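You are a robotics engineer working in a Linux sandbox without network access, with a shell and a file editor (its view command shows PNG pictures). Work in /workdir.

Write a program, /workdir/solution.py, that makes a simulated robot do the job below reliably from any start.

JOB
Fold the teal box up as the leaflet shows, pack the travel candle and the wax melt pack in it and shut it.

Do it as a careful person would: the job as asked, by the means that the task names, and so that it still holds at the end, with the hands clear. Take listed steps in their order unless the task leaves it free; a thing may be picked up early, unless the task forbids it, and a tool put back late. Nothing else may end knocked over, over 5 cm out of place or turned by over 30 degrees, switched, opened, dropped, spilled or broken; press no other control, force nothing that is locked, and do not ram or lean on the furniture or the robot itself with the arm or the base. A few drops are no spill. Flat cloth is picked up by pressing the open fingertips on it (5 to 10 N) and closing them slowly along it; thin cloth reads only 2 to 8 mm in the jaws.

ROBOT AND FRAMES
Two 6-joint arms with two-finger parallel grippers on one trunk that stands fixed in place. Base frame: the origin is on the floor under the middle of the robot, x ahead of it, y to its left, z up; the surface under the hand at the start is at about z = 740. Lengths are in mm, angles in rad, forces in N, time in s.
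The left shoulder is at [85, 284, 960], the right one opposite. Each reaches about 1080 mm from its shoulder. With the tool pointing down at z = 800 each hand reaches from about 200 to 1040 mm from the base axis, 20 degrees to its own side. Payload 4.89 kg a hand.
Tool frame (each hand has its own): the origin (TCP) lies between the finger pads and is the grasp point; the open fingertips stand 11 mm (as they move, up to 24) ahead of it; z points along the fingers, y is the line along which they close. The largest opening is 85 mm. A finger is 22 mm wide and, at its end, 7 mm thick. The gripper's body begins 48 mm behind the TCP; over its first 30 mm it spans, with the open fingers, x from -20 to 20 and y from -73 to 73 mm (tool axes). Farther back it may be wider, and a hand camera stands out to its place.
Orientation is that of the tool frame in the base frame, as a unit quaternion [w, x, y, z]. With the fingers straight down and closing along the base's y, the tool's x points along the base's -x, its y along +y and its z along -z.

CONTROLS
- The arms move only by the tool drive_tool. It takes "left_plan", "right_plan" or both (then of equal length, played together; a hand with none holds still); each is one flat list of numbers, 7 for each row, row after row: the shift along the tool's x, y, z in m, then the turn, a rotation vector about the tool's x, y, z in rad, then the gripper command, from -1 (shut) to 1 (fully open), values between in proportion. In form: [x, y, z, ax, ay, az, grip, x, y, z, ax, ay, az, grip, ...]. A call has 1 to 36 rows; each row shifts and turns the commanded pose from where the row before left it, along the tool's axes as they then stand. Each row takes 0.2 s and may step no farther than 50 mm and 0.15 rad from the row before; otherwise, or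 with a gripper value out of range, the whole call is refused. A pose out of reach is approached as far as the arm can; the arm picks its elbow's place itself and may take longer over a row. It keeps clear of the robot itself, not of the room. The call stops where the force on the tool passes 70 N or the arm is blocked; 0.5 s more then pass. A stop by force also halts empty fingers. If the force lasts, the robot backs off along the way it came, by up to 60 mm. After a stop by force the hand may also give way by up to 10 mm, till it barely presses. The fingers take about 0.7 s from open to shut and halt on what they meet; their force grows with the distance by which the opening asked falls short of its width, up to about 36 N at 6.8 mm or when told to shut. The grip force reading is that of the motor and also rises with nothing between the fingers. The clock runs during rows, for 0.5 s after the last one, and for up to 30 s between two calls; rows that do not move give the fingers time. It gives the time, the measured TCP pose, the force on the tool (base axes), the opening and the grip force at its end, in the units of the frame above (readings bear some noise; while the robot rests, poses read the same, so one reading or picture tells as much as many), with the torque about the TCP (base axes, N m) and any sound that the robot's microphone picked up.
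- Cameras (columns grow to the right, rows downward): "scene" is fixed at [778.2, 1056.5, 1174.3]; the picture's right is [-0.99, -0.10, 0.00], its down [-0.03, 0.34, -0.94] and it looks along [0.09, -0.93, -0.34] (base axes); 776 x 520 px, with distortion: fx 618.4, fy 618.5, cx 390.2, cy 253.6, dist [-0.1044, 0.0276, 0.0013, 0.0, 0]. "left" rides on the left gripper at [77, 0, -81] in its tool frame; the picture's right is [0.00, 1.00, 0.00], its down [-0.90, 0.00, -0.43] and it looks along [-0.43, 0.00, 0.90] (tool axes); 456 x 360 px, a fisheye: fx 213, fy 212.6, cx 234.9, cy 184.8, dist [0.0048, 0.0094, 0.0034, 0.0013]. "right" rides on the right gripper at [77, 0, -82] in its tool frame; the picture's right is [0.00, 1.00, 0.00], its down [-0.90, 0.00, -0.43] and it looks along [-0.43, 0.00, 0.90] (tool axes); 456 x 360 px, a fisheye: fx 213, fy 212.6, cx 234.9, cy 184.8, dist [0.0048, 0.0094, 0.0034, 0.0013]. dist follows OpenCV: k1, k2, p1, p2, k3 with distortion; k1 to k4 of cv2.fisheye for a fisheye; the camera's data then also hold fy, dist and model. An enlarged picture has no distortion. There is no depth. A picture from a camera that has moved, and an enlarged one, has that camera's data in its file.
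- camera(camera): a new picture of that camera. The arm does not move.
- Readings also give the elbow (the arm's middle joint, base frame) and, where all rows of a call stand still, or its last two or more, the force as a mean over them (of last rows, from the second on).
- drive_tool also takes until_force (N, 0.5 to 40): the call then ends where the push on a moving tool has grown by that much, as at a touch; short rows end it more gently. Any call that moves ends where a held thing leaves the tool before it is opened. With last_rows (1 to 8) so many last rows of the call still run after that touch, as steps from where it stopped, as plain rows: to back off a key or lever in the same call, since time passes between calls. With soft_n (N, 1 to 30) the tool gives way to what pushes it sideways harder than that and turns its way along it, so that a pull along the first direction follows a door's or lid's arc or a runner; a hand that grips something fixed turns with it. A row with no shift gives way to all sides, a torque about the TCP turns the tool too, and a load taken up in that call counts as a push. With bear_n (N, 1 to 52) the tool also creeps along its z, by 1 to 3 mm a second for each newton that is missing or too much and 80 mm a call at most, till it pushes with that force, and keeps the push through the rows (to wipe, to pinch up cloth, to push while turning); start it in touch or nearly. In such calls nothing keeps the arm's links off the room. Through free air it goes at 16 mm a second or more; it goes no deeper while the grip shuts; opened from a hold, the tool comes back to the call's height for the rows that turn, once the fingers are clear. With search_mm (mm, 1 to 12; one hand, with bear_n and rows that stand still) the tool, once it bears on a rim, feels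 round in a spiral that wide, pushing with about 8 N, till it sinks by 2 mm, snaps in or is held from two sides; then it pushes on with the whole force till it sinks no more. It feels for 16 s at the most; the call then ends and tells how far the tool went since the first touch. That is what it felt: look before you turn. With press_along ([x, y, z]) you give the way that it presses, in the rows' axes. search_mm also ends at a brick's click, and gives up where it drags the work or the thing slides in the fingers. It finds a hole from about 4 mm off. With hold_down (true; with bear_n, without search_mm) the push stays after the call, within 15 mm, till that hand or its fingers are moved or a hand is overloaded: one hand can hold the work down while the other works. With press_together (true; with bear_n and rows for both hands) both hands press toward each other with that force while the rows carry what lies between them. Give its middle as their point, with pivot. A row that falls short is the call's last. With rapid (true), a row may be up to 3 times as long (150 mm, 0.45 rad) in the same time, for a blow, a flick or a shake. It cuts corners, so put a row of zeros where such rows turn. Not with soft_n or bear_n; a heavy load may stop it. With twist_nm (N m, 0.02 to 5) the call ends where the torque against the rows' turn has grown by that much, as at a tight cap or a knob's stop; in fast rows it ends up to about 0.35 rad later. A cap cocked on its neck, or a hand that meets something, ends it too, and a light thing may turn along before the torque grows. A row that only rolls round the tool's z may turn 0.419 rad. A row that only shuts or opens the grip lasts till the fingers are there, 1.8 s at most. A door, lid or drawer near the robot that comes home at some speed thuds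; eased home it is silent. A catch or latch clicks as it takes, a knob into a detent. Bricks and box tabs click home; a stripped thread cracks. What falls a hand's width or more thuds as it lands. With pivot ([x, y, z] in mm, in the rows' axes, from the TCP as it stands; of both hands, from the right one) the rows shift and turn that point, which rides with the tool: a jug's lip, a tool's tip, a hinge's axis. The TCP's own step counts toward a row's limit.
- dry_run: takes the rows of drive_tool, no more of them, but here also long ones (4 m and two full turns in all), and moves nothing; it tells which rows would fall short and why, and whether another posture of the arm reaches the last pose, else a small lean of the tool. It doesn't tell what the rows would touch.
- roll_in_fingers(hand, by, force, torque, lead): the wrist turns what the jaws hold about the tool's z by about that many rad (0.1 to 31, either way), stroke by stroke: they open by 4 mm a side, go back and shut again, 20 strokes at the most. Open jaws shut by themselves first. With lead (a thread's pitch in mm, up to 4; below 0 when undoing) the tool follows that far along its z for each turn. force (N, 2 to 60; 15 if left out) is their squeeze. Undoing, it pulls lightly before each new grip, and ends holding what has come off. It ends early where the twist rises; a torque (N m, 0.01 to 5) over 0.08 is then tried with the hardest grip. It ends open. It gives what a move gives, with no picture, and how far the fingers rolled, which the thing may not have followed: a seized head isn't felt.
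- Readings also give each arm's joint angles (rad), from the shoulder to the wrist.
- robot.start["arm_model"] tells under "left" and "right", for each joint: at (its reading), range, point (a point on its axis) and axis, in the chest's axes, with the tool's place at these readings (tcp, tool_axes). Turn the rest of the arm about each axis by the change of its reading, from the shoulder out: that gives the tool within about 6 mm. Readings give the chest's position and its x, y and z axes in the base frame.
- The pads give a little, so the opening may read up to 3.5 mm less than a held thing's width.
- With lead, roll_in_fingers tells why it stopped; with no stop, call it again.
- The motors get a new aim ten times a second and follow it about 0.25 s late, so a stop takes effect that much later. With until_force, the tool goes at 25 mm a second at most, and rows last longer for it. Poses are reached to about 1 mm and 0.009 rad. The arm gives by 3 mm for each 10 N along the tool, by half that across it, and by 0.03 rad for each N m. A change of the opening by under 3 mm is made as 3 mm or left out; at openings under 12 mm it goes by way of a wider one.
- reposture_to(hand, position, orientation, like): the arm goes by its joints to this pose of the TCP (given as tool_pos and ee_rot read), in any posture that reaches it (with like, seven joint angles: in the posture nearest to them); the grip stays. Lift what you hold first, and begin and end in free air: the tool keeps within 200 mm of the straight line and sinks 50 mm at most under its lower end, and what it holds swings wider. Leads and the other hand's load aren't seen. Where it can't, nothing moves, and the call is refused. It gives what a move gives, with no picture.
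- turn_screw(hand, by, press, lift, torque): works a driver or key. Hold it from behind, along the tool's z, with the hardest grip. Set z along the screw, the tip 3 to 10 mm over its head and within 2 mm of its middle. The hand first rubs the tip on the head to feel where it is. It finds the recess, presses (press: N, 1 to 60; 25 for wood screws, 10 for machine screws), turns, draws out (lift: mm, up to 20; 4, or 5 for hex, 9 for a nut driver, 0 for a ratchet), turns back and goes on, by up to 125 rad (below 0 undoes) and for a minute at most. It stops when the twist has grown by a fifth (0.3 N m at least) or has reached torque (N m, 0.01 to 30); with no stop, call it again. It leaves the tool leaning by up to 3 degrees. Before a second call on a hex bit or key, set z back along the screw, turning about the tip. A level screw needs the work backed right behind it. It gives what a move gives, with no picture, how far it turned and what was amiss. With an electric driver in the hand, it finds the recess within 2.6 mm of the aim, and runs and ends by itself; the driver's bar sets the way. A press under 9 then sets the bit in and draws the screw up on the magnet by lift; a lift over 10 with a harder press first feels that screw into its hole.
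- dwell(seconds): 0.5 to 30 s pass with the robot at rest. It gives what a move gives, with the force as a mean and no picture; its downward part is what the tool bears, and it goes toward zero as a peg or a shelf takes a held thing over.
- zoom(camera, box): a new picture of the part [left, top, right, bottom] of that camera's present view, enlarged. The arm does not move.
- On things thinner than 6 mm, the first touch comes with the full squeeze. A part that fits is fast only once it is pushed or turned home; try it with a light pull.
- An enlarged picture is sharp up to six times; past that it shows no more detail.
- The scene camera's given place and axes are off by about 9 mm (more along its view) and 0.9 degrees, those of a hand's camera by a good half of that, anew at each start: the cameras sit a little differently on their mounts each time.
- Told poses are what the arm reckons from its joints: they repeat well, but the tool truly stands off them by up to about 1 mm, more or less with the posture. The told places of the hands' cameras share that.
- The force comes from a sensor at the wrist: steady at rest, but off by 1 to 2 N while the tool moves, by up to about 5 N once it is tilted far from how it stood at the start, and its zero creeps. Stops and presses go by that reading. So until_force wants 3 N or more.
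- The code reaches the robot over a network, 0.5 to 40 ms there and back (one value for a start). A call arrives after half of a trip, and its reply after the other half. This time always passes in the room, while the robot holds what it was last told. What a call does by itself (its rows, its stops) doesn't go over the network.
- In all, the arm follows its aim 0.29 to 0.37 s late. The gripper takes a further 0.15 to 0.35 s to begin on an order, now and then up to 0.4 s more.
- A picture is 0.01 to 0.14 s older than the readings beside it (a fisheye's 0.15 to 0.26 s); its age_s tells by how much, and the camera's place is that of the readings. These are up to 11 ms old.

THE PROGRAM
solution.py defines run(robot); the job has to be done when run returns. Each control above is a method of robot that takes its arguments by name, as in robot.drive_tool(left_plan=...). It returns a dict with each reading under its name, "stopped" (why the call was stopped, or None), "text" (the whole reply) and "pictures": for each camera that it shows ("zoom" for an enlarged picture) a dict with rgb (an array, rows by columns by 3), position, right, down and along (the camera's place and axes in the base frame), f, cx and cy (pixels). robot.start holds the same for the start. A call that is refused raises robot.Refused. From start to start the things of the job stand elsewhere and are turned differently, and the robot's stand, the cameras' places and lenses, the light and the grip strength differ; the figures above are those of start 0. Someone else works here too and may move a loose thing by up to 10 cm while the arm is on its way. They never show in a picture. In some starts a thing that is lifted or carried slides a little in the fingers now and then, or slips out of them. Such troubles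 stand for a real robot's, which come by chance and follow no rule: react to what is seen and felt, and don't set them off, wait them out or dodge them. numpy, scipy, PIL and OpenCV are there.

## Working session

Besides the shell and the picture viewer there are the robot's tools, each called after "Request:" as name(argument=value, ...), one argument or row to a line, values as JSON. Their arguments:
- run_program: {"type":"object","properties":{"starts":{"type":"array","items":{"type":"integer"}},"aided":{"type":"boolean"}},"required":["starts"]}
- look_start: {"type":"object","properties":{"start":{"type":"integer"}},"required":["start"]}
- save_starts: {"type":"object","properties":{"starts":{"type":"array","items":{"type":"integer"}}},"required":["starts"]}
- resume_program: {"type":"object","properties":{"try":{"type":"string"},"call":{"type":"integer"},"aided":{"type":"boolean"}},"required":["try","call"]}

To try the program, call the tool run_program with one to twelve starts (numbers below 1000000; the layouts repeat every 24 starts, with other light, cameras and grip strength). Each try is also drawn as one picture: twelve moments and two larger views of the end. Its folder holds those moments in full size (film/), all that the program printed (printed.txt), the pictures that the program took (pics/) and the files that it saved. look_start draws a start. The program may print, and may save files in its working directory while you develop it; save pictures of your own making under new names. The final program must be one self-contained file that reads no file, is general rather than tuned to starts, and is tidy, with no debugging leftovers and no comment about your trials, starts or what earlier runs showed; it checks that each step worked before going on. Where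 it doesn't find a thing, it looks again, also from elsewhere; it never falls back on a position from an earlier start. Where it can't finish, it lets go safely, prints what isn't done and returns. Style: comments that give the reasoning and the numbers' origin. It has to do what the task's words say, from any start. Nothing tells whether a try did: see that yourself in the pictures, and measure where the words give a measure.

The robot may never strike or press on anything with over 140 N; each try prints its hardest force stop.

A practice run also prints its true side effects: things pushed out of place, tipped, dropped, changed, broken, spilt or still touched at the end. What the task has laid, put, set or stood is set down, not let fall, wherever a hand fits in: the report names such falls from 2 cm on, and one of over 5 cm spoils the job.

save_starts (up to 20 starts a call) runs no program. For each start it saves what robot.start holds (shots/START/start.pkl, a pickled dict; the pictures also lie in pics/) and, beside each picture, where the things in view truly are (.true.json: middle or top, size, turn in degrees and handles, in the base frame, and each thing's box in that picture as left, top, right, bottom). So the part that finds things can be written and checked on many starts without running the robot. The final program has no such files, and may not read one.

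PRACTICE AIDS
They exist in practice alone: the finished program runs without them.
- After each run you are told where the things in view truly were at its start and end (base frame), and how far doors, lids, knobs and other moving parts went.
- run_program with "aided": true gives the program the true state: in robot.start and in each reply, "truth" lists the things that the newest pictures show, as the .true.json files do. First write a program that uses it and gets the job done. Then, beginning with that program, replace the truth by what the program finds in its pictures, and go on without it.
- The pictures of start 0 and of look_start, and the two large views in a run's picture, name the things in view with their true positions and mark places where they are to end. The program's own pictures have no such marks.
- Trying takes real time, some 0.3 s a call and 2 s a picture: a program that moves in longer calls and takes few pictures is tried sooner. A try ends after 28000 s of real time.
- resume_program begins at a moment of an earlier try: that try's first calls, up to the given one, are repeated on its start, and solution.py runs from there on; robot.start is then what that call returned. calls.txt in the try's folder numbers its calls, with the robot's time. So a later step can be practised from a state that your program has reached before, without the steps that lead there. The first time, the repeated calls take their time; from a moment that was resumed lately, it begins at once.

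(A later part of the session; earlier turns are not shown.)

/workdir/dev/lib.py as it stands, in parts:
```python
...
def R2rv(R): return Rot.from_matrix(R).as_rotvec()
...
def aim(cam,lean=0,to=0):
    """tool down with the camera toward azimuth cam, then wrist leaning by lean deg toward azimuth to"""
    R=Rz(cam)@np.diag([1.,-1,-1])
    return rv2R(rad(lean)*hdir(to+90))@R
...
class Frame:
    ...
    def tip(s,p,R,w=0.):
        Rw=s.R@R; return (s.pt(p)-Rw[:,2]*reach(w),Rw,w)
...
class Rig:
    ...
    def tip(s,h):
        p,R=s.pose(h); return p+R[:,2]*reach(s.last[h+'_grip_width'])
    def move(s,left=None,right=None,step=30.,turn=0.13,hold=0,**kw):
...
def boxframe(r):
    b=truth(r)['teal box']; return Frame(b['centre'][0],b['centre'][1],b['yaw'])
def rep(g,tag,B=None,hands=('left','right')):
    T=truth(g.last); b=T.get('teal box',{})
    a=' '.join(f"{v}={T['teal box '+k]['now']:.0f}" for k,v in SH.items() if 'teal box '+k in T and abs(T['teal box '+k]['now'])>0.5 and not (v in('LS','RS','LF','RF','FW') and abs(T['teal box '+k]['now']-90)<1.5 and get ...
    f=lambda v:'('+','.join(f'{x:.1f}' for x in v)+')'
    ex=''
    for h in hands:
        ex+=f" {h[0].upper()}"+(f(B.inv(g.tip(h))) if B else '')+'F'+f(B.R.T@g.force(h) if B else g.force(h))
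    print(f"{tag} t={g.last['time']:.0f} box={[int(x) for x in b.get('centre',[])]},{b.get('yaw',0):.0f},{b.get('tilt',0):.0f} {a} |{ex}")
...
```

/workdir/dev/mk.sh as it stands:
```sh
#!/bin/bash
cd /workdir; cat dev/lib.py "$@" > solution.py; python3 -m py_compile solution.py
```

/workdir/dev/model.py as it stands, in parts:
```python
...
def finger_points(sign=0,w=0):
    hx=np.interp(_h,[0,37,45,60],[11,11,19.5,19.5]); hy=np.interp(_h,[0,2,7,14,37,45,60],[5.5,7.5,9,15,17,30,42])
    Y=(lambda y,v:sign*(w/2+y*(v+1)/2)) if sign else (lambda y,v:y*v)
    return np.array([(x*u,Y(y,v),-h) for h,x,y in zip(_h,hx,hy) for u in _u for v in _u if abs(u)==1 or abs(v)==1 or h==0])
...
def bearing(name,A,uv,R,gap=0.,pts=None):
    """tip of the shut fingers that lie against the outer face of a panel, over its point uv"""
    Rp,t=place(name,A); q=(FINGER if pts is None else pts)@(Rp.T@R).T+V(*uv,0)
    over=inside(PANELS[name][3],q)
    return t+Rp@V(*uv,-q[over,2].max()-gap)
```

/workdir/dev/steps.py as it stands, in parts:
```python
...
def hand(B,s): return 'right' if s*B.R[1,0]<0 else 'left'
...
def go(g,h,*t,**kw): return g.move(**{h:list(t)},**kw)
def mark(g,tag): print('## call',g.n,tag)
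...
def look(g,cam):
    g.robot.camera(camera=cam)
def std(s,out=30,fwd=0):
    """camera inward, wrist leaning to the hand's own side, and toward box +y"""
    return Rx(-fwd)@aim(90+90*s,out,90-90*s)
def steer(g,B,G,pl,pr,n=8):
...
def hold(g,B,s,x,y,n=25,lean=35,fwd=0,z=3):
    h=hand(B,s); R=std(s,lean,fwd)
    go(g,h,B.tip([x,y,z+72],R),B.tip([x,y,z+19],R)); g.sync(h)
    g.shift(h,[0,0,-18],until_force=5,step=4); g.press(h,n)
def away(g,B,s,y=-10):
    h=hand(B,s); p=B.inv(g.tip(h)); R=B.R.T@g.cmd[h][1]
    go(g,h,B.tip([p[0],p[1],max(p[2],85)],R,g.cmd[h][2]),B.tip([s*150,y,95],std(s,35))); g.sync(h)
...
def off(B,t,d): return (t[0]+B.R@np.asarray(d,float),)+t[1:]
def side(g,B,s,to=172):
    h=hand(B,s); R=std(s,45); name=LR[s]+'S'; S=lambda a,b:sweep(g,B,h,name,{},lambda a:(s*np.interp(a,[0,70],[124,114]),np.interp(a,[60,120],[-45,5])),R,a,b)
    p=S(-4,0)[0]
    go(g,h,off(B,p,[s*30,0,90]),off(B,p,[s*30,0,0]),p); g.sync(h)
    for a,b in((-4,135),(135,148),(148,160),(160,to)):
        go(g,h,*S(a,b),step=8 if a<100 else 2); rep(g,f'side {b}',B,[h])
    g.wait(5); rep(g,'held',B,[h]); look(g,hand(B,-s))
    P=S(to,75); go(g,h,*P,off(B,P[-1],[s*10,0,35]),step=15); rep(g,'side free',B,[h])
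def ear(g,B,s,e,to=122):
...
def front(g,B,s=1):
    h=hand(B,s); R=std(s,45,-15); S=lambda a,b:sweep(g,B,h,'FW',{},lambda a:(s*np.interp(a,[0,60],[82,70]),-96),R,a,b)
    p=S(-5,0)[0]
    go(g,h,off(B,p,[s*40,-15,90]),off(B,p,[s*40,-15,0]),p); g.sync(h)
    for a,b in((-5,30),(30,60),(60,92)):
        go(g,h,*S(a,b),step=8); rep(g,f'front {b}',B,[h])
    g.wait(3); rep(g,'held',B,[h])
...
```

```bash
cd /workdir; cat >> dev/steps.py <<'E'
def lock(g,B,h='right'):
    W=45; pts=finger_points(1,W)
    def P(a,fw=90):
        R=std(1,10,np.interp(a,[20,120],[-15,0])); wt=min(a*.6,85)
        return B.tip(bearing('IW',{'FW':fw,'WT':wt,'IW':a-wt},(20,-143),R,pts=pts*[1,1,1]-[0,W/2,0])-R[:,1]*W/2,R,W)
    go(g,h,off(B,g.cmd[h],[0,-45,-10]),off(B,P(0),[40,-60,-45]),off(B,P(0),[0,-50,-30]),P(0),step=15); rep(g,'up',B,[h])
    for a in (60,100,130,150):
        go(g,h,P(a-20),P(a-10),P(a),step=8); rep(g,f'roll {a}',B,[h])
    R=std(1,10)
    for yi,z,w in ((-43,12,24),(-48,14,19),(-52,16,15),(-56,18,5)):
        go(g,h,B.tip([20,yi-max(w,9)/2,z],R,w),step=2,hold=3); rep(g,f'w {w} {g.last[h+"_grip_width"]}',B,[h])
    go(g,h,B.tip([20,-60.6,12],R,5),step=2,hold=3); rep(g,f'down {g.last[h+"_grip_width"]}',B,[h])
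    go(g,h,B.tip([20,-60.6,14],R,30),step=3,hold=6)
    go(g,h,B.tip([20,-60.6,90],R,40)); rep(g,'free',B,[h]); look(g,'left')
E
cat > dev/e12.py <<'E'
def run(robot):
    g=Rig(robot); B=boxframe(g.last); edge={694:471,720:481,777:577,716:524}[int(round(B.o[0]))]; G=Frame(edge,0,-90)
    for i in range(2):
        B=boxframe(g.last); steer(g,B,G,(-102,85),(102,85))
    B=boxframe(g.last); mark(g,'placed')
    for s in(1,-1):
        away(g,B,s); hold(g,B,-s,-s*10,25); side(g,B,s); away(g,B,s)
        ear(g,B,s,-1,160); look(g,hand(B,-s)); away(g,B,s); away(g,B,-s); B=boxframe(g.last); mark(g,'side')
    hold(g,B,-1,-5,12,30,28,28); front(g,B); mark(g,'front'); B=boxframe(g.last); lock(g,B)
E
dev/mk.sh dev/model.py dev/steps.py dev/e12.py
```

```text
(no output)
```

Request:
run_program(
  starts=[4,19,2,23],
  aided=true,
)

```text
start 4: the program crashed; ended at 138 s after 62 calls; force stops 0; side effects: gift post is still touched; picture: runs/035_start4/film.png
truly, at the start (base frame, mm): teal box middle [694.0, 57.0, 741.0], turned -86.0 degrees; travel candle middle [719.0, 297.0, 754.0], turned 152.0 degrees; teal box inside top [695.0, 57.0, 743.0], turned -86.0 degrees; wax melt pack middle [886.0, -186.0, 751.0], turned -28.0 degrees; teal box right side middle [701.0, -45.0, 741.0], turned to 0.0 degrees (shut 90.0, open 0.0); teal box right front ear middle [614.0, -50.0, 741.0], turned to -0.0 degrees (shut 90.0, open 0.0); teal box left front ear middle [600.0, 153.0, 741.0], turned to -0.0 degrees (shut 90.0, open 0.0); teal box right back ear middle [784.0, -39.0, 741.0], turned to 0.0 degrees (shut 90.0, open 0.0); teal box left side middle [687.0, 159.0, 741.0], turned to 0.0 degrees (shut 90.0, open 0.0); teal box left back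 ear middle [770.0, 165.0, 741.0], turned to 0.0 degrees (shut 90.0, open 0.0); teal box right lid wing middle [866.0, -23.0, 741.0], turned to 0.0 degrees (shut 90.0, open 0.0); teal box front wall middle [609.0, 51.0, 741.0], turned to -0.0 degrees (shut 90.0, open 0.0); teal box wall top middle [585.0, 50.0, 741.0], turned to -0.0 degrees (shut 90.0, open 0.0); teal box inner wall middle [562.0, 48.0, 741.0], turned to 0.0 degrees (shut 90.0, open 0.0); teal box back wall middle [778.0, 63.0, 741.0], turned to -0.0 degrees (shut 90.0, open 0.0); teal box left lid wing middle [854.0, 161.0, 741.0], turned to 0.0 degrees (shut 90.0, open 0.0)
truly, at the end (base frame, mm): teal box middle [477.0, 1.0, 741.0], turned -90.0 degrees; travel candle middle [719.0, 297.0, 754.0], turned 152.0 degrees; teal box inside top [479.0, 1.0, 743.0], turned -90.0 degrees; wax melt pack middle [886.0, -186.0, 751.0], turned -28.0 degrees; teal box back wall middle [562.0, 1.0, 741.0], turned to -0.0 degrees (shut 90.0, open 0.0); teal box left side middle [477.0, 84.0, 762.0], turned to 85.4 degrees (shut 90.0, open 0.0); teal box left front ear middle [415.0, 58.0, 764.0], turned to 86.1 degrees (shut 90.0, open 0.0); teal box left back ear middle [556.0, 98.0, 761.0], turned to -36.4 degrees (shut 90.0, open 0.0); teal box right side middle [478.0, -83.0, 762.0], turned to 84.6 degrees (shut 90.0, open 0.0); teal box front wall middle [393.0, 0.0, 741.0], turned to -1.1 degrees (shut 90.0, open 0.0); teal box right front ear middle [415.0, -57.0, 764.0], turned to 86.4 degrees (shut 90.0, open 0.0); teal box right back ear middle [559.0, -94.0, 761.0], turned to -29.6 degrees (shut 90.0, open 0.0); teal box wall top middle [369.0, 0.0, 741.0], turned to -0.0 degrees (shut 90.0,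 open 0.0); teal box lid middle [642.0, 2.0, 742.0], turned to -0.0 degrees (shut 90.0, open 0.0); teal box inner wall middle [345.0, 0.0, 740.0], turned to -0.0 degrees (shut 90.0, open 0.0); teal box left lid wing middle [644.0, 94.0, 742.0], turned to 0.0 degrees (shut 90.0, open 0.0)
truly, parts that move: teal box right side turns from 90 (shut) to 0 (open) degrees: 0 at the start, 0 to 155.5 on the way, 84.6 at the end; teal box right front ear turns from 90 (shut) to 0 (open) degrees: -0 at the start, -61.8 to 151.7 on the way, 86.4 at the end; teal box left front ear turns from 90 (shut) to 0 (open) degrees: -0 at the start, -69.4 to 151.3 on the way, 86.1 at the end; teal box right back ear turns from 90 (shut) to 0 (open) degrees: 0 at the start, -61.7 to 0 on the way, -29.6 at the end; teal box left side turns from 90 (shut) to 0 (open) degrees: 0 at the start, 0 to 157.8 on the way, 85.4 at the end; teal box left back ear turns from 90 (shut) to 0 (open) degrees: 0 at the start, -69.4 to 0.1 on the way, -36.4 at the end; teal box right lid wing turns from 90 (shut) to 0 (open) degrees: 0 at the start, 0 to 0 on the way, 0 at the end; teal box front wall turns from 90 (shut) to 0 (open) degrees: -0 at the start, -1.1 to -0 on the way, -1.1 at the end
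RF=152 RB=-30 | R(52.4,-32.2,19.7)F(0.3,-1.1,0.1)
held t=72 box=[475, 1, 741],-90,0 RS=86 RF=151 RB=-30 | R(52.4,-32.4,19.6)F(0.1,-1.1,-0.3)
ear free t=76 box=[475, 1, 741],-90,0 RS=85 RF=86 RB=-30 | R(60.6,-93.7,69.2)F(0.6,-0.2,-0.4)
## call 38 side
side 135 t=95 box=[476, 1, 741],-90,0 LS=132 RS=85 RF=86 RB=-30 | L(-61.2,5.4,26.6)F(-3.5,-2.4,1.0)
side 148 t=96 box=[476, 1, 741],-90,0 LS=136 RS=85 LF=-3 RF=86 LB=-3 RB=-30 | L(-59.3,5.6,24.6)F(-7.8,-2.5,6.3)
side 160 t=98 box=[476, 1, 741],-90,0 LS=142 RS=85 LF=-14 RF=86 LB=-14 RB=-30 | L(-57.6,6.0,23.2)F(-11.4,-4.7,12.8)
side 172 t=99 box=[476, 0, 741],-90,0 LS=147 RS=85 LF=-28 RF=86 LB=-28 RB=-30 | L(-56.1,5.9,21.7)F(-14.4,-4.6,20.4)
held t=105 box=[476, 0, 741],-90,0 LS=158 RS=85 LF=-69 RF=86 LB=-69 RB=-30 | L(-53.9,6.0,18.3)F(-9.8,-3.0,13.3)
side free t=109 box=[477, 0, 741],-90,0 LS=92 RS=85 LF=-36 RF=86 LB=-36 RB=-30 | L(-111.9,-32.5,64.7)F(-2.1,-2.0,-1.5)
ear 160 t=119 box=[477, 1, 741],-90,0 LS=87 RS=85 LF=151 RF=86 LB=-36 RB=-30 FW=-1 | L(-51.4,-31.9,18.5)F(0.4,-1.1,0.6)
held t=122 box=[477, 1, 741],-90,0 LS=87 RS=85 LF=151 RF=86 LB=-36 RB=-30 FW=-1 | L(-51.2,-31.9,18.5)F(0.4,-1.0,0.4)
ear free t=127 box=[477, 1, 741],-90,0 LS=85 RS=85 LF=86 RF=86 LB=-36 RB=-30 FW=-1 | L(-59.4,-93.6,68.9)F(-0.6,-1.3,1.0)
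## call 58 side
SHORT ["right hand out of reach, approached as far as the arm can: row 5 (row 5: the arm would meet the robot's body; short by 24.0 mm and 0.0 rad)"]
Traceback (most recent call last):
  File "solution.py", line 319, in run
    hold(g,B,-1,-5,12,30,28,28); front(g,B); mark(g,'front'); B=boxframe(g.last); lock(g,B)
                                 ~~~~~^^^^^
  File "solution.py", line 201, in front
    go(g,h,off(B,p,[s*40,-15,90]),off(B,p,[s*40,-15,0]),p); g.sync(h)
    ~~^^^^^^^^^^^^^^^^^^^^^^^^^^^^^^^^^^^^^^^^^^^^^^^^^^^^
  File "solution.py", line 143, in go
    def go(g,h,*t,**kw): return g.move(**{h:list(t)},**kw)
                                ~~~~~~^^^^^^^^^^^^^^^^^^^^
  File "solution.py", line 70, in move
    if not ('until_force' in kw and 'as was asked' in (s.last['stopped'] or '')): raise RuntimeError('move failed')
                                                                                  ^^^^^^^^^^^^^^^^^^^^^^^^^^^^^^^^^
RuntimeError: move failed

start 19: the program ran to its end; ended at 176 s after 79 calls; force stops 0; side effects: gift post is still touched; picture: runs/035_start19/film.png
truly, at the start (base frame, mm): teal box middle [720.0, -17.0, 741.0], turned -99.0 degrees; travel candle middle [789.0, 356.0, 754.0], turned 40.0 degrees; teal box inside top [722.0, -18.0, 743.0], turned -99.0 degrees; wax melt pack middle [746.0, -217.0, 751.0], turned -139.0 degrees; teal box right front ear middle [618.0, -105.0, 741.0], turned to -0.0 degrees (shut 90.0, open 0.0); teal box right side middle [704.0, -118.0, 741.0], turned to 0.0 degrees (shut 90.0, open 0.0); teal box left front ear middle [651.0, 97.0, 741.0], turned to -0.0 degrees (shut 90.0, open 0.0); teal box right back ear middle [787.0, -131.0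, 741.0], turned to 0.0 degrees (shut 90.0, open 0.0); teal box wall top middle [613.0, 0.0, 741.0], turned to -0.0 degrees (shut 90.0, open 0.0); teal box front wall middle [636.0, -4.0, 741.0], turned to -0.0 degrees (shut 90.0, open 0.0); teal box inner wall middle [589.0, 3.0, 741.0], turned to 0.0 degrees (shut 90.0, open 0.0); teal box left side middle [736.0, 83.0, 741.0], turned to 0.0 degrees (shut 90.0, open 0.0); teal box right lid wing middle [870.0, -135.0, 741.0], turned to 0.0 degrees (shut 90.0, open 0.0); teal box back wall middle [804.0, -31.0, 741.0], turned to -0.0 degrees (shut 90.0, open 0.0); teal box left back ear middle [819.0, 70.0, 741.0], turned to 0.0 degrees (shut 90.0, open 0.0)
truly, at the end (base frame, mm): teal box middle [487.0, 1.0, 741.0], turned -91.0 degrees; teal box inside top [489.0, 1.0, 743.0], turned -91.0 degrees; wax melt pack middle [746.0, -217.0, 751.0], turned -139.0 degrees; teal box left side middle [489.0, 82.0, 762.0], turned to 90.8 degrees (shut 90.0, open 0.0); teal box back wall middle [572.0, -1.0, 742.0], turned to 0.1 degrees (shut 90.0, open 0.0); teal box wall top middle [426.0, 2.0, 783.0], turned to 76.6 degrees (shut 90.0, open 0.0); teal box inner wall middle [430.0, 2.0, 764.0], turned to 102.1 degrees (shut 90.0, open 0.0); teal box front wall middle [423.0, 2.0, 762.0], turned to 89.5 degrees (shut 90.0, open 0.0); teal box left back ear middle [569.0, 93.0, 762.0], turned to -34.7 degrees (shut 90.0, open 0.0); teal box right side middle [486.0, -81.0, 762.0], turned to 90.8 degrees (shut 90.0, open 0.0); teal box right back ear middle [565.0, -96.0, 762.0], turned to -36.0 degrees (shut 90.0, open 0.0); teal box lid middle [652.0, -3.0, 742.0], turned to -0.0 degrees (shut 90.0, open 0.0); teal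 box left lid wing middle [656.0, 89.0, 742.0], turned to 0.0 degrees (shut 90.0, open 0.0); teal box right lid wing middle [652.0, -95.0, 742.0], turned to 0.0 degrees (shut 90.0, open 0.0); teal box lid flap middle [727.0, -5.0, 742.0], turned to -0.0 degrees (shut 90.0, open 0.0)
truly, parts that move: teal box right front ear turns from 90 (shut) to 0 (open) degrees: -0 at the start, -68.7 to 151 on the way, 89.5 at the end; teal box right side turns from 90 (shut) to 0 (open) degrees: 0 at the start, 0 to 157.6 on the way, 90.8 at the end; teal box left front ear turns from 90 (shut) to 0 (open) degrees: -0 at the start, -68.3 to 151.3 on the way, 89.5 at the end; teal box right back ear turns from 90 (shut) to 0 (open) degrees: 0 at the start, -68.7 to 0 on the way, -36 at the end; teal box wall top turns from 90 (shut) to 0 (open) degrees: -0 at the start, -0 to 98.5 on the way, 76.6 at the end; teal box front wall turns from 90 (shut) to 0 (open) degrees: -0 at the start, -0.9 to 90.8 on the way, 89.5 at the end; teal box inner wall turns from 90 (shut) to 0 (open) degrees: 0 at the start, 0 to 108.9 on the way, 102.1 at the end; teal box left side turns from 90 (shut) to 0 (open) degrees: 0 at the start, 0 to 157.5 on the way, 90.8 at the end
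8 RS=86 LF=-68 RF=86 LB=-68 RB=-36 FW=-1 | L(-53.0,5.6,18.0)F(-8.6,-2.8,15.8)
side free t=114 box=[486, 0, 741],-90,0 LS=92 RS=86 LF=-35 RF=86 LB=-35 RB=-36 FW=-1 | L(-111.4,-32.6,65.3)F(-0.3,0.0,0.6)
ear 160 t=124 box=[486, 0, 741],-90,0 LS=86 RS=86 LF=151 RF=86 LB=-35 RB=-36 FW=-1 | L(-51.9,-33.3,19.6)F(0.6,-0.8,0.2)
held t=127 box=[486, 0, 741],-90,0 LS=86 RS=86 LF=151 RF=86 LB=-35 RB=-36 FW=-1 | L(-51.9,-33.1,19.6)F(0.3,-0.7,0.4)
ear free t=132 box=[486, 0, 741],-90,0 LS=85 RS=86 LF=86 RF=86 LB=-35 RB=-36 FW=-1 | L(-60.3,-93.8,69.1)F(-0.7,-0.4,0.8)
## call 58 side
front 30 t=146 box=[486, 0, 741],-91,0 LS=85 RS=86 LF=86 RF=86 LB=-35 RB=-36 FW=15 | R(78.0,-105.4,-8.0)F(5.2,-0.1,-4.3)
front 60 t=148 box=[486, 1, 741],-91,0 LS=85 RS=86 LF=86 RF=86 LB=-35 RB=-36 FW=56 | R(71.2,-97.6,18.3)F(2.3,-2.9,-1.5)
front 92 t=150 box=[487, 1, 741],-91,0 LS=85 RS=86 LF=90 RF=90 LB=-35 RB=-36 FW=91 | R(71.7,-75.9,33.1)F(2.2,-4.5,-2.3)
held t=153 box=[487, 0, 741],-91,0 LS=85 RS=86 LF=90 RF=90 LB=-35 RB=-36 FW=91 | R(71.5,-75.3,33.7)F(2.3,-3.6,-1.5)
## call 66 front
up t=157 box=[487, 1, 741],-91,0 LS=85 RS=86 LF=89 RF=89 LB=-35 RB=-36 FW=87 WT=4 IW=3 | R(20.8,-97.3,74.2)F(0.5,-1.4,0.2)
roll 60 t=159 box=[487, 1, 741],-91,0 LS=85 RS=86 LF=92 RF=92 LB=-35 RB=-36 FW=91 WT=33 IW=13 | R(21.2,-58.3,66.2)F(1.6,-1.7,3.7)
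roll 100 t=160 box=[487, 1, 741],-91,0 LS=87 RS=87 LF=95 RF=95 LB=-35 RB=-36 FW=91 WT=75 IW=13 | R(20.9,-48.7,44.6)F(1.4,-0.2,4.4)
roll 130 t=162 box=[487, 1, 741],-91,0 LS=91 RS=91 LF=94 RF=94 LB=-35 RB=-36 FW=91 WT=98 IW=20 | R(21.0,-52.4,29.2)F(0.6,1.5,6.9)
roll 150 t=163 box=[487, 1, 741],-91,0 LS=91 RS=91 LF=93 RF=93 LB=-35 RB=-36 FW=91 WT=98 IW=44 | R(20.6,-59.8,20.3)F(0.7,2.2,4.8)
w 24 24.0 t=165 box=[487, 1, 741],-91,0 LS=91 RS=91 LF=90 RF=90 LB=-35 RB=-36 FW=89 WT=98 IW=56 | R(20.9,-53.3,13.1)F(0.4,1.5,3.4)
w 19 21.9 t=167 box=[487, 1, 741],-91,0 LS=91 RS=91 LF=90 RF=90 LB=-35 RB=-36 FW=88 WT=97 IW=61 | R(20.9,-54.7,13.0)F(-0.4,7.3,0.2)
w 15 18.3 t=168 box=[487, 1, 741],-91,0 LS=91 RS=91 LF=90 RF=90 LB=-35 RB=-36 FW=88 WT=83 IW=81 | R(20.8,-56.9,13.7)F(-0.3,7.1,-1.8)
w 5 9.6 t=171 box=[487, 1, 741],-91,0 LS=91 RS=91 LF=90 RF=90 LB=-35 RB=-36 FW=90 WT=71 IW=109 | R(21.0,-60.6,14.8)F(0.8,0.8,-9.7)
down 9.6 t=173 box=[487, 1, 741],-91,0 LS=91 RS=91 LF=90 RF=90 LB=-35 RB=-36 FW=90 WT=71 IW=109 | R(20.9,-60.6,14.7)F(3.3,-1.8,4.4)
free t=176 box=[487, 1, 741],-91,0 LS=91 RS=91 LF=90 RF=90 LB=-35 RB=-36 FW=90 WT=77 IW=102 | R(21.1,-60.7,89.9)F(0.3,0.4,-0.3)

start 2: the program ran to its end; ended at 175 s after 79 calls; force stops 0; side effects: gift post is still touched; picture: runs/035_start2/film.png
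truly, at the start (base frame, mm): teal box middle [777.0, -17.0, 741.0], turned -107.0 degrees; travel candle middle [902.0, 254.0, 754.0], turned -113.0 degrees; teal box inside top [779.0, -17.0, 743.0], turned -107.0 degrees; wax melt pack middle [869.0, -218.0, 751.0], turned 143.0 degrees; teal box right front ear middle [665.0, -89.0, 741.0], turned to -0.0 degrees (shut 90.0, open 0.0); teal box right side middle [747.0, -115.0, 741.0], turned to 0.0 degrees (shut 90.0, open 0.0); teal box right back ear middle [828.0, -139.0, 741.0], turned to 0.0 degrees (shut 90.0, open 0.0); teal box front wall middle [696.0, 8.0, 741.0], turned to -0.0 degrees (shut 90.0, open 0.0); teal box left front ear middle [724.0, 106.0, 741.0], turned to -0.0 degrees (shut 90.0, open 0.0); teal box wall top middle [673.0, 15.0, 741.0], turned to -0.0 degrees (shut 90.0, open 0.0); teal box inner wall middle [651.0, 22.0, 741.0], turned to 0.0 degrees (shut 90.0, open 0.0); teal box right lid wing middle [910.0, -154.0, 741.0], turned to 0.0 degrees (shut 90.0, open 0.0); teal box back wall middle [858.0, -42.0, 741.0], turned to -0.0 degrees (shut 90.0, open 0.0); teal box left side middle [807.0, 81.0, 741.0], turned to 0.0 degrees (shut 90.0, open 0.0); teal box lid middle [934.0, -65.0, 741.0], turned to -0.0 degrees (shut 90.0, open 0.0)
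truly, at the end (base frame, mm): teal box middle [585.0, 0.0, 741.0], turned -92.0 degrees; travel candle middle [902.0, 254.0, 754.0], turned -113.0 degrees; teal box inside top [587.0, 0.0, 743.0], turned -92.0 degrees; wax melt pack middle [869.0, -218.0, 751.0], turned 143.0 degrees; teal box back wall middle [670.0, -2.0, 741.0], turned to 0.0 degrees (shut 90.0, open 0.0); teal box inner wall middle [517.0, 2.0, 788.0], turned to 50.5 degrees (shut 90.0, open 0.0); teal box left side middle [588.0, 82.0, 762.0], turned to 90.0 degrees (shut 90.0, open 0.0); teal box wall top middle [497.0, 3.0, 777.0], turned to 55.8 degrees (shut 90.0, open 0.0); teal box left front ear middle [525.0, 58.0, 762.0], turned to 87.0 degrees (shut 90.0, open 0.0); teal box right front ear middle [522.0, -53.0, 762.0], turned to 87.6 degrees (shut 90.0, open 0.0); teal box left back ear middle [669.0, 90.0, 762.0], turned to -26.9 degrees (shut 90.0, open 0.0); teal box front wall middle [508.0, 3.0, 758.0], turned to 52.2 degrees (shut 90.0, open 0.0); teal box right side middle [583.0, -81.0, 762.0], turned to 90.8 degrees (shut 90.0, open 0.0); teal box right back ear middle [662.0, -97.0, 762.0], turned to -36.8 degrees (shut 90.0, open 0.0); teal box lid middle [749.0, -5.0, 742.0], turned to -0.0 degrees (shut 90.0, open 0.0); teal box left lid wing middle [755.0, 87.0, 742.0], turned to 0.0 degrees (shut 90.0, open 0.0)
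truly, parts that move: teal box right front ear turns from 90 (shut) to 0 (open) degrees: -0 at the start, -69.8 to 150.1 on the way, 87.6 at the end; teal box right side turns from 90 (shut) to 0 (open) degrees: 0 at the start, 0 to 157.9 on the way, 90.8 at the end; teal box right back ear turns from 90 (shut) to 0 (open) degrees: 0 at the start, -69.7 to 0 on the way, -36.8 at the end; teal box front wall turns from 90 (shut) to 0 (open) degrees: -0 at the start, -1.5 to 90.9 on the way, 52.2 at the end; teal box left front ear turns from 90 (shut) to 0 (open) degrees: -0 at the start, -57.6 to 152.2 on the way, 87 at the end; teal box wall top turns from 90 (shut) to 0 (open) degrees: -0 at the start, -0 to 98.5 on the way, 55.8 at the end; teal box inner wall turns from 90 (shut) to 0 (open) degrees: 0 at the start, 0 to 94.2 on the way, 50.5 at the end; teal box right lid wing turns from 90 (shut) to 0 (open) degrees: 0 at the start, 0 to 0 on the way, 0 at the end
 LB=-58 RB=-37 FW=-2 | L(-53.3,5.8,19.6)F(-6.8,-4.7,12.0)
side free t=112 box=[584, 0, 741],-90,0 LS=90 RS=86 LF=-27 RF=86 LB=-27 RB=-37 FW=-2 | L(-111.2,-31.7,64.5)F(1.2,-1.1,-4.0)
ear 160 t=123 box=[584, 0, 741],-90,0 LS=84 RS=86 LF=152 RF=86 LB=-27 RB=-37 FW=-1 | L(-52.9,-32.0,20.6)F(0.7,-0.3,-0.4)
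held t=126 box=[584, 0, 741],-90,0 LS=84 RS=86 LF=152 RF=86 LB=-27 RB=-37 FW=-1 | L(-52.8,-32.2,20.6)F(0.7,-0.3,-0.4)
ear free t=131 box=[584, 0, 741],-90,0 LS=83 RS=86 LF=87 RF=86 LB=-27 RB=-37 FW=-1 | L(-60.2,-93.1,69.7)F(0.4,-0.0,-2.4)
## call 58 side
front 30 t=144 box=[584, 0, 741],-91,0 LS=83 RS=86 LF=87 RF=86 LB=-27 RB=-37 FW=16 | R(77.9,-105.3,-7.3)F(3.8,0.8,-3.5)
front 60 t=147 box=[584, 1, 741],-91,0 LS=83 RS=86 LF=87 RF=86 LB=-27 RB=-37 FW=56 | R(71.3,-97.6,18.0)F(3.3,-0.2,-4.0)
front 92 t=148 box=[585, 1, 741],-91,0 LS=83 RS=86 LF=90 RF=90 LB=-27 RB=-37 FW=91 WT=1 | R(70.7,-76.5,33.7)F(-0.0,-3.7,-1.0)
held t=152 box=[585, 0, 741],-91,0 LS=83 RS=86 LF=90 RF=90 LB=-27 RB=-37 FW=91 WT=1 | R(70.8,-75.7,33.6)F(0.3,-2.3,-0.9)
## call 66 front
up t=156 box=[585, 1, 741],-91,0 LS=83 RS=86 LF=89 RF=89 LB=-27 RB=-37 FW=87 WT=4 IW=3 | R(20.4,-96.9,74.7)F(-0.9,-1.3,0.4)
roll 60 t=158 box=[585, 1, 741],-91,0 LS=83 RS=86 LF=93 RF=93 LB=-27 RB=-37 FW=91 WT=32 IW=13 | R(20.2,-57.8,66.7)F(-2.0,-2.6,2.5)
roll 100 t=159 box=[586, 1, 741],-91,0 LS=86 RS=87 LF=98 RF=95 LB=-27 RB=-37 FW=91 WT=72 IW=13 | R(20.6,-48.8,45.7)F(-0.2,0.5,4.2)
roll 130 t=160 box=[586, 1, 741],-91,0 LS=91 RS=91 LF=94 RF=94 LB=-27 RB=-37 FW=91 WT=98 IW=18 | R(20.5,-52.2,30.1)F(-0.0,1.9,6.9)
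roll 150 t=162 box=[586, 1, 741],-91,0 LS=91 RS=91 LF=93 RF=93 LB=-27 RB=-37 FW=91 WT=98 IW=42 | R(20.9,-59.8,20.3)F(-0.1,1.4,4.3)
w 24 24.4 t=164 box=[586, 0, 741],-91,0 LS=91 RS=91 LF=90 RF=90 LB=-27 RB=-37 FW=89 WT=98 IW=55 | R(20.4,-53.5,13.6)F(-0.4,1.3,3.1)
w 19 22.0 t=165 box=[586, 0, 741],-91,0 LS=91 RS=91 LF=90 RF=90 LB=-27 RB=-37 FW=88 WT=97 IW=60 | R(20.4,-54.8,13.6)F(-1.0,5.6,0.3)
w 15 21.2 t=167 box=[585, 0, 741],-92,0 LS=91 RS=91 LF=90 RF=90 LB=-27 RB=-37 FW=88 WT=96 IW=62 | R(20.2,-55.7,13.9)F(-1.8,10.4,-4.9)
w 5 15.2 t=169 box=[585, 0, 741],-92,0 LS=91 RS=91 LF=90 RF=90 LB=-27 RB=-37 FW=89 WT=76 IW=93 | R(20.1,-58.9,15.4)F(-1.1,5.2,-6.3)
down 14.8 t=171 box=[585, 0, 741],-92,0 LS=91 RS=91 LF=90 RF=90 LB=-27 RB=-37 FW=89 WT=75 IW=94 | R(20.1,-58.9,15.4)F(-0.7,2.9,7.5)
free t=175 box=[585, 0, 741],-92,0 LS=90 RS=91 LF=87 RF=88 LB=-27 RB=-37 FW=52 WT=56 IW=50 | R(20.4,-59.7,88.9)F(-0.7,1.0,-0.7)

start 23: the program ran to its end; ended at 181 s after 79 calls; force stops 0; side effects: gift post is still touched; picture: runs/035_start23/film.png
truly, at the start (base frame, mm): teal box middle [716.0, -115.0, 741.0], turned -83.0 degrees; travel candle middle [922.0, 155.0, 754.0], turned 26.0 degrees; teal box inside top [717.0, -115.0, 743.0], turned -83.0 degrees; wax melt pack middle [853.0, -262.0, 751.0], turned 161.0 degrees; teal box right front ear middle [643.0, -227.0, 741.0], turned to -0.0 degrees (shut 90.0, open 0.0); teal box inner wall middle [584.0, -132.0, 741.0], turned to 0.0 degrees (shut 90.0, open 0.0); teal box right side middle [728.0, -216.0, 741.0], turned to 0.0 degrees (shut 90.0, open 0.0); teal box wall top middle [608.0, -129.0, 741.0], turned to -0.0 degrees (shut 90.0, open 0.0); teal box left front ear middle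 [617.0, -25.0, 741.0], turned to -0.0 degrees (shut 90.0, open 0.0); teal box front wall middle [631.0, -126.0, 741.0], turned to -0.0 degrees (shut 90.0, open 0.0); teal box left side middle [703.0, -14.0, 741.0], turned to 0.0 degrees (shut 90.0, open 0.0); teal box right back ear middle [812.0, -206.0, 741.0], turned to 0.0 degrees (shut 90.0, open 0.0); teal box left back ear middle [786.0, -3.0, 741.0], turned to 0.0 degrees (shut 90.0, open 0.0); teal box back wall middle [800.0, -104.0, 741.0], turned to -0.0 degrees (shut 90.0, open 0.0)
truly, at the end (base frame, mm): teal box middle [531.0, 0.0, 741.0], turned -92.0 degrees; travel candle middle [922.0, 155.0, 754.0], turned 26.0 degrees; teal box inside top [533.0, -1.0, 743.0], turned -92.0 degrees; wax melt pack middle [853.0, -262.0, 751.0], turned 161.0 degrees; teal box left side middle [534.0, 81.0, 762.0], turned to 90.4 degrees (shut 90.0, open 0.0); teal box back wall middle [616.0, -3.0, 741.0], turned to -0.0 degrees (shut 90.0, open 0.0); teal box wall top middle [470.0, 1.0, 783.0], turned to 77.5 degrees (shut 90.0, open 0.0); teal box inner wall middle [474.0, 1.0, 764.0], turned to 101.3 degrees (shut 90.0, open 0.0); teal box front wall middle [467.0, 2.0, 762.0], turned to 89.4 degrees (shut 90.0, open 0.0); teal box right front ear middle [469.0, -54.0, 762.0], turned to 89.5 degrees (shut 90.0, open 0.0); teal box left back ear middle [614.0, 92.0, 762.0], turned to -36.4 degrees (shut 90.0, open 0.0); teal box right side middle [529.0, -82.0, 762.0], turned to 90.4 degrees (shut 90.0, open 0.0); teal box right back ear middle [608.0, -98.0, 762.0], turned to -37.2 degrees (shut 90.0, open 0.0); teal box lid middle [696.0, -6.0, 742.0], turned to 0.0 degrees (shut 90.0, open 0.0); teal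 box left lid wing middle [701.0, 86.0, 742.0], turned to 0.0 degrees (shut 90.0, open 0.0); teal box right lid wing middle [695.0, -98.0, 742.0], turned to 0.0 degrees (shut 90.0, open 0.0)
truly, parts that move: teal box right front ear turns from 90 (shut) to 0 (open) degrees: -0 at the start, -70 to 150 on the way, 89.5 at the end; teal box inner wall turns from 90 (shut) to 0 (open) degrees: 0 at the start, 0 to 108.6 on the way, 101.3 at the end; teal box right side turns from 90 (shut) to 0 (open) degrees: 0 at the start, 0 to 158 on the way, 90.4 at the end; teal box wall top turns from 90 (shut) to 0 (open) degrees: -0 at the start, -0 to 98.4 on the way, 77.5 at the end; teal box left front ear turns from 90 (shut) to 0 (open) degrees: -0 at the start, -69.1 to 150.4 on the way, 89.5 at the end; teal box front wall turns from 90 (shut) to 0 (open) degrees: -0 at the start, -1.2 to 90.7 on the way, 89.4 at the end; teal box left side turns from 90 (shut) to 0 (open) degrees: 0 at the start, 0 to 157.7 on the way, 90.4 at the end; teal box right back ear turns from 90 (shut) to 0 (open) degrees: 0 at the start, -70 to 0 on the way, -37.2 at the end
=86 LB=-69 RB=-37 FW=-1 | L(-52.9,5.8,18.1)F(-6.3,-3.7,13.6)
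side free t=115 box=[529, -2, 741],-90,0 LS=92 RS=86 LF=-36 RF=86 LB=-36 RB=-37 FW=-1 | L(-111.3,-32.7,64.9)F(2.6,-0.7,0.2)
ear 160 t=126 box=[529, -1, 741],-90,0 LS=87 RS=86 LF=150 RF=86 LB=-36 RB=-37 FW=-1 | L(-51.1,-33.2,18.7)F(1.0,-0.2,0.4)
held t=129 box=[529, -1, 741],-90,0 LS=87 RS=86 LF=150 RF=86 LB=-36 RB=-37 FW=-1 | L(-51.3,-33.3,18.7)F(0.8,-0.3,0.4)
ear free t=134 box=[529, -1, 741],-90,0 LS=86 RS=86 LF=86 RF=86 LB=-36 RB=-37 FW=-1 | L(-59.3,-93.4,69.0)F(0.1,-1.0,0.3)
## call 58 side
front 30 t=149 box=[530, -1, 741],-91,0 LS=86 RS=86 LF=86 RF=86 LB=-36 RB=-37 FW=16 | R(77.0,-105.0,-8.3)F(6.6,1.1,-6.6)
front 60 t=151 box=[530, 0, 741],-91,0 LS=86 RS=86 LF=86 RF=86 LB=-36 RB=-37 FW=56 | R(71.0,-97.5,17.7)F(6.0,-0.8,-7.1)
front 92 t=153 box=[530, 0, 741],-91,0 LS=86 RS=86 LF=90 RF=90 LB=-36 RB=-37 FW=91 WT=1 | R(70.2,-76.2,33.3)F(2.0,-5.2,-3.3)
held t=156 box=[531, 0, 741],-91,0 LS=86 RS=86 LF=90 RF=90 LB=-36 RB=-37 FW=91 WT=1 | R(70.1,-75.4,34.0)F(2.1,-4.0,-2.6)
## call 66 front
up t=160 box=[531, 0, 741],-92,0 LS=86 RS=86 LF=89 RF=89 LB=-36 RB=-37 FW=87 WT=4 IW=3 | R(20.1,-96.9,74.5)F(-0.3,-1.7,-1.0)
roll 60 t=162 box=[531, 0, 741],-92,0 LS=86 RS=86 LF=90 RF=90 LB=-36 RB=-37 FW=91 WT=30 IW=13 | R(19.5,-57.5,67.1)F(-0.3,-2.2,3.3)
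roll 100 t=163 box=[531, 0, 741],-92,0 LS=87 RS=87 LF=93 RF=93 LB=-36 RB=-37 FW=91 WT=71 IW=13 | R(20.0,-48.2,45.7)F(1.5,-0.7,3.3)
roll 130 t=165 box=[531, 0, 741],-92,0 LS=90 RS=90 LF=92 RF=92 LB=-36 RB=-37 FW=91 WT=98 IW=17 | R(20.1,-52.2,29.9)F(0.8,1.7,5.8)
roll 150 t=166 box=[531, 0, 741],-92,0 LS=90 RS=90 LF=91 RF=91 LB=-36 RB=-37 FW=91 WT=98 IW=42 | R(19.9,-60.0,20.0)F(0.5,1.8,3.6)
w 24 24.8 t=168 box=[531, 0, 741],-92,0 LS=90 RS=90 LF=90 RF=90 LB=-36 RB=-37 FW=90 WT=98 IW=54 | R(20.1,-53.3,13.6)F(1.3,0.1,3.0)
w 19 22.0 t=170 box=[531, 0, 741],-92,0 LS=90 RS=90 LF=90 RF=90 LB=-36 RB=-37 FW=88 WT=97 IW=60 | R(20.0,-55.6,13.5)F(-0.5,5.0,-2.0)
w 15 19.6 t=172 box=[531, 0, 741],-92,0 LS=90 RS=90 LF=90 RF=90 LB=-36 RB=-37 FW=88 WT=89 IW=72 | R(20.1,-56.8,14.1)F(0.3,6.9,-6.1)
w 5 9.6 t=175 box=[531, 0, 741],-92,0 LS=90 RS=90 LF=90 RF=90 LB=-36 RB=-37 FW=90 WT=72 IW=109 | R(20.2,-61.0,15.8)F(1.5,0.0,-6.7)
down 9.6 t=177 box=[531, 0, 741],-92,0 LS=90 RS=90 LF=90 RF=90 LB=-36 RB=-37 FW=90 WT=74 IW=106 | R(20.1,-60.6,15.4)F(3.9,-4.8,7.5)
free t=181 box=[531, 0, 741],-92,0 LS=90 RS=90 LF=90 RF=90 LB=-36 RB=-37 FW=89 WT=78 IW=101 | R(20.3,-60.6,90.0)F(0.5,-0.3,-0.3)
```

```bash
cd /workdir
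cat > dev/e13.py <<'E'
def run(robot):
    g=Rig(robot); W=Frame(0,0,-90); p0,R0,_=g.cmd['right']
    g.move(right=Frame(0,0,0).tip([560,-250,120],aim(90,30,-90)),left=Frame(0,0,0).tip([700,350,200],aim(-90,30,90))); p0,R0,_=g.cmd['right']
    for lean,z in((45,-20),(30,-20),(10,30)):
        for fwd in(-15,0,10):
            line=f'lean{lean} fwd{fwd:3d}: '
            for y in(-220,-120,-40,40):
                lo,hi=240,440
                for _ in range(5):
                    x=(lo+hi)/2; p,R,_=W.tip([-y,x,z],std(1,lean,fwd))
                    r=robot.dry_run(right_plan=[float(v) for v in list(R0.T@(p-p0)/1000)+list(R2rv(R0.T@R))+[-1]])
                    bad='short by' in r['text'] or 'body' in r['text']
                    lo,hi=(x,hi) if bad else (lo,x)
                    if bad: msg=r['text']
                    else: good=r
                line+=f' y{y}:{hi:.0f}'
            print(line)
    print(msg[:400]); print({k:v for k,v in good.items()})
E
dev/mk.sh dev/model.py dev/steps.py dev/e13.py
```

```text
(no output)
```

Request:
run_program(
  starts=[4],
  aided=true,
)

```text
start 4: the program ran to its end; ended at 4 s after 181 calls; force stops 0; side effects: none; picture: runs/036_start4/film.png
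truly, at the start (base frame, mm): teal box middle [694.0, 57.0, 741.0], turned -86.0 degrees; travel candle middle [719.0, 297.0, 754.0], turned 152.0 degrees; teal box inside top [695.0, 57.0, 743.0], turned -86.0 degrees; wax melt pack middle [886.0, -186.0, 751.0], turned -28.0 degrees; teal box right side middle [701.0, -45.0, 741.0], turned to 0.0 degrees (shut 90.0, open 0.0); teal box right front ear middle [614.0, -50.0, 741.0], turned to -0.0 degrees (shut 90.0, open 0.0); teal box left front ear middle [600.0, 153.0, 741.0], turned to -0.0 degrees (shut 90.0, open 0.0); teal box right back ear middle [784.0, -39.0, 741.0], turned to 0.0 degrees (shut 90.0, open 0.0); teal box left side middle [687.0, 159.0, 741.0], turned to 0.0 degrees (shut 90.0, open 0.0); teal box left back ear middle [770.0, 165.0, 741.0], turned to 0.0 degrees (shut 90.0, open 0.0); teal box right lid wing middle [866.0, -23.0, 741.0], turned to 0.0 degrees (shut 90.0, open 0.0); teal box front wall middle [609.0, 51.0, 741.0], turned to -0.0 degrees (shut 90.0, open 0.0); teal box wall top middle [585.0, 50.0, 741.0], turned to -0.0 degrees (shut 90.0, open 0.0); teal box inner wall middle [562.0, 48.0, 741.0], turned to 0.0 degrees (shut 90.0, open 0.0); teal box back wall middle [778.0, 63.0, 741.0], turned to -0.0 degrees (shut 90.0, open 0.0); teal box left lid wing middle [854.0, 161.0, 741.0], turned to 0.0 degrees (shut 90.0, open 0.0)
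truly, at the end (base frame, mm): teal box middle [694.0, 57.0, 741.0], turned -86.0 degrees; travel candle middle [719.0, 297.0, 754.0], turned 152.0 degrees; teal box inside top [695.0, 57.0, 743.0], turned -86.0 degrees; wax melt pack middle [886.0, -186.0, 751.0], turned -28.0 degrees; teal box right front ear middle [614.0, -50.0, 741.0], turned to -0.0 degrees (shut 90.0, open 0.0); teal box right side middle [701.0, -45.0, 741.0], turned to 0.0 degrees (shut 90.0, open 0.0); teal box left side middle [687.0, 159.0, 741.0], turned to 0.0 degrees (shut 90.0, open 0.0); teal box left back ear middle [770.0, 165.0, 741.0], turned to 0.0 degrees (shut 90.0, open 0.0); teal box left front ear middle [600.0, 153.0, 741.0], turned to -0.0 degrees (shut 90.0, open 0.0); teal box left lid wing middle [854.0, 161.0, 741.0], turned to 0.0 degrees (shut 90.0, open 0.0); teal box inner wall middle [562.0, 48.0, 741.0], turned to 0.0 degrees (shut 90.0, open 0.0); teal box wall top middle [585.0, 50.0, 741.0], turned to -0.0 degrees (shut 90.0, open 0.0); teal box right back ear middle [784.0, -39.0, 741.0], turned to 0.0 degrees (shut 90.0, open 0.0); teal box front wall middle [609.0, 51.0, 741.0], turned to -0.0 degrees (shut 90.0, open 0.0); leaflet middle [1045.0, 386.0, 873.0], turned -83.0 degrees; teal box back wall middle [778.0, 63.0, 741.0], turned to -0.0 degrees (shut 90.0, open 0.0)
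truly, parts that move: teal box right side turns from 90 (shut) to 0 (open) degrees: 0 at the start, 0 to 0 on the way, 0 at the end; teal box right front ear turns from 90 (shut) to 0 (open) degrees: -0 at the start, -0 to -0 on the way, -0 at the end; teal box left front ear turns from 90 (shut) to 0 (open) degrees: -0 at the start, -0 to -0 on the way, -0 at the end; teal box right back ear turns from 90 (shut) to 0 (open) degrees: 0 at the start, 0 to 0 on the way, 0 at the end; teal box left side turns from 90 (shut) to 0 (open) degrees: 0 at the start, 0 to 0 on the way, 0 at the end; teal box left back ear turns from 90 (shut) to 0 (open) degrees: 0 at the start, 0 to 0 on the way, 0 at the end; teal box right lid wing turns from 90 (shut) to 0 (open) degrees: 0 at the start, 0 to 0 on the way, 0 at the end; teal box front wall turns from 90 (shut) to 0 (open) degrees: -0 at the start, -0 to -0 on the way, -0 at the end
ack', 'centre': [886.0, -186.0, 751.0], 'size': [42.0, 80.0, 22.0], 'yaw': -28.0, 'tilt': 0, 'foot_top_z': [740.0, 762.0]}, {'name': 'teal box right front ear', 'centre': [614.0, -50.0, 741.0], 'handles': [[595.0, -48.0, 741.0]], 'moves': 'turns', 'axis': [-0.07, 1.0, 0.0], 'pivot': [640.0, -49.0, 741.0], 'now': -0.0, 'shut_open': [90.0, 0.0]}, {'name': 'teal box right side', 'centre': [701.0, -45.0, 741.0], 'moves': 'turns', 'axis': [-1.0, -0.07, 0.0], 'pivot': [699.0, -24.0, 741.0], 'now': 0.0, 'shut_open': [90.0, 0.0]}, {'name': 'teal box left side', 'centre': [687.0, 159.0, 741.0], 'moves': 'turns', 'axis': [1.0, 0.07, 0.0], 'pivot': [688.0, 138.0, 741.0], 'now': 0.0, 'shut_open': [90.0, 0.0]}, {'name': 'teal box left back ear', 'centre': [770.0, 165.0, 741.0], 'handles': [[788.0, 157.0, 741.0]], 'moves': 'turns', 'axis': [0.07, -1.0, 0.0], 'pivot':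 [747.0, 164.0, 741.0], 'now': 0.0, 'shut_open': [90.0, 0.0]}, {'name': 'teal box left front ear', 'centre': [600.0, 153.0, 741.0], 'handles': [[582.0, 143.0, 741.0]], 'moves': 'turns', 'axis': [-0.07, 1.0, 0.0], 'pivot': [626.0, 156.0, 741.0], 'now': -0.0, 'shut_open': [90.0, 0.0]}, {'name': 'teal box left lid wing', 'centre': [854.0, 161.0, 741.0], 'handles': [[862.0, 171.0, 741.0]], 'moves': 'turns', 'axis': [1.0, 0.07, 0.0], 'pivot': [852.0, 145.0, 741.0], 'now': 0.0, 'shut_open': [90.0, 0.0]}, {'name': 'teal box inner wall', 'centre': [562.0, 48.0, 741.0], 'handles': [[550.0, 47.0, 741.0]], 'moves': 'turns', 'axis': [-0.07, 1.0, 0.0], 'pivot': [582.0, 50.0, 741.0], 'now': 0.0, 'shut_open': [90.0, 0.0]}, {'name': 'teal box wall top', 'centre': [585.0, 50.0, 741.0], 'moves': 'turns', 'axis': [-0.07, 1.0, 0.0], 'pivot': [589.0, 50.0, 741.0], 'now': -0.0, 'shut_open': [90.0, 0.0]}, {'name': 'teal box right back ear', 'centre': [784.0, -39.0, 741.0], 'handles': [[801.0, -33.0, 741.0]], 'moves': 'turns', 'axis': [0.07, -1.0, 0.0], 'pivot': [761.0, -41.0, 741.0], 'now': 0.0, 'shut_open': [90.0, 0.0]}, {'name': 'teal box front wall', 'centre': [609.0, 51.0, 741.0], 'moves': 'turns', 'axis': [-0.07, 1.0, 0.0], 'pivot': [630.0, 53.0, 741.0], 'now': -0.0, 'shut_open': [90.0, 0.0]}, {'name': 'leaflet', 'centre': [1045.0, 386.0, 873.0], 'size': [420.0, 193.0, 265.0], 'yaw': -83.0, 'tilt': 0, 'foot_top_z': [740.0, 1005.0]}, {'name': 'teal box back wall', 'centre': [778.0, 63.0, 741.0], 'moves': 'turns', 'axis': [0.07, -1.0, 0.0], 'pivot': [758.0, 62.0, 741.0], 'now': -0.0, 'shut_open': [90.0, 0.0]}], 'pictures': {}}
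```

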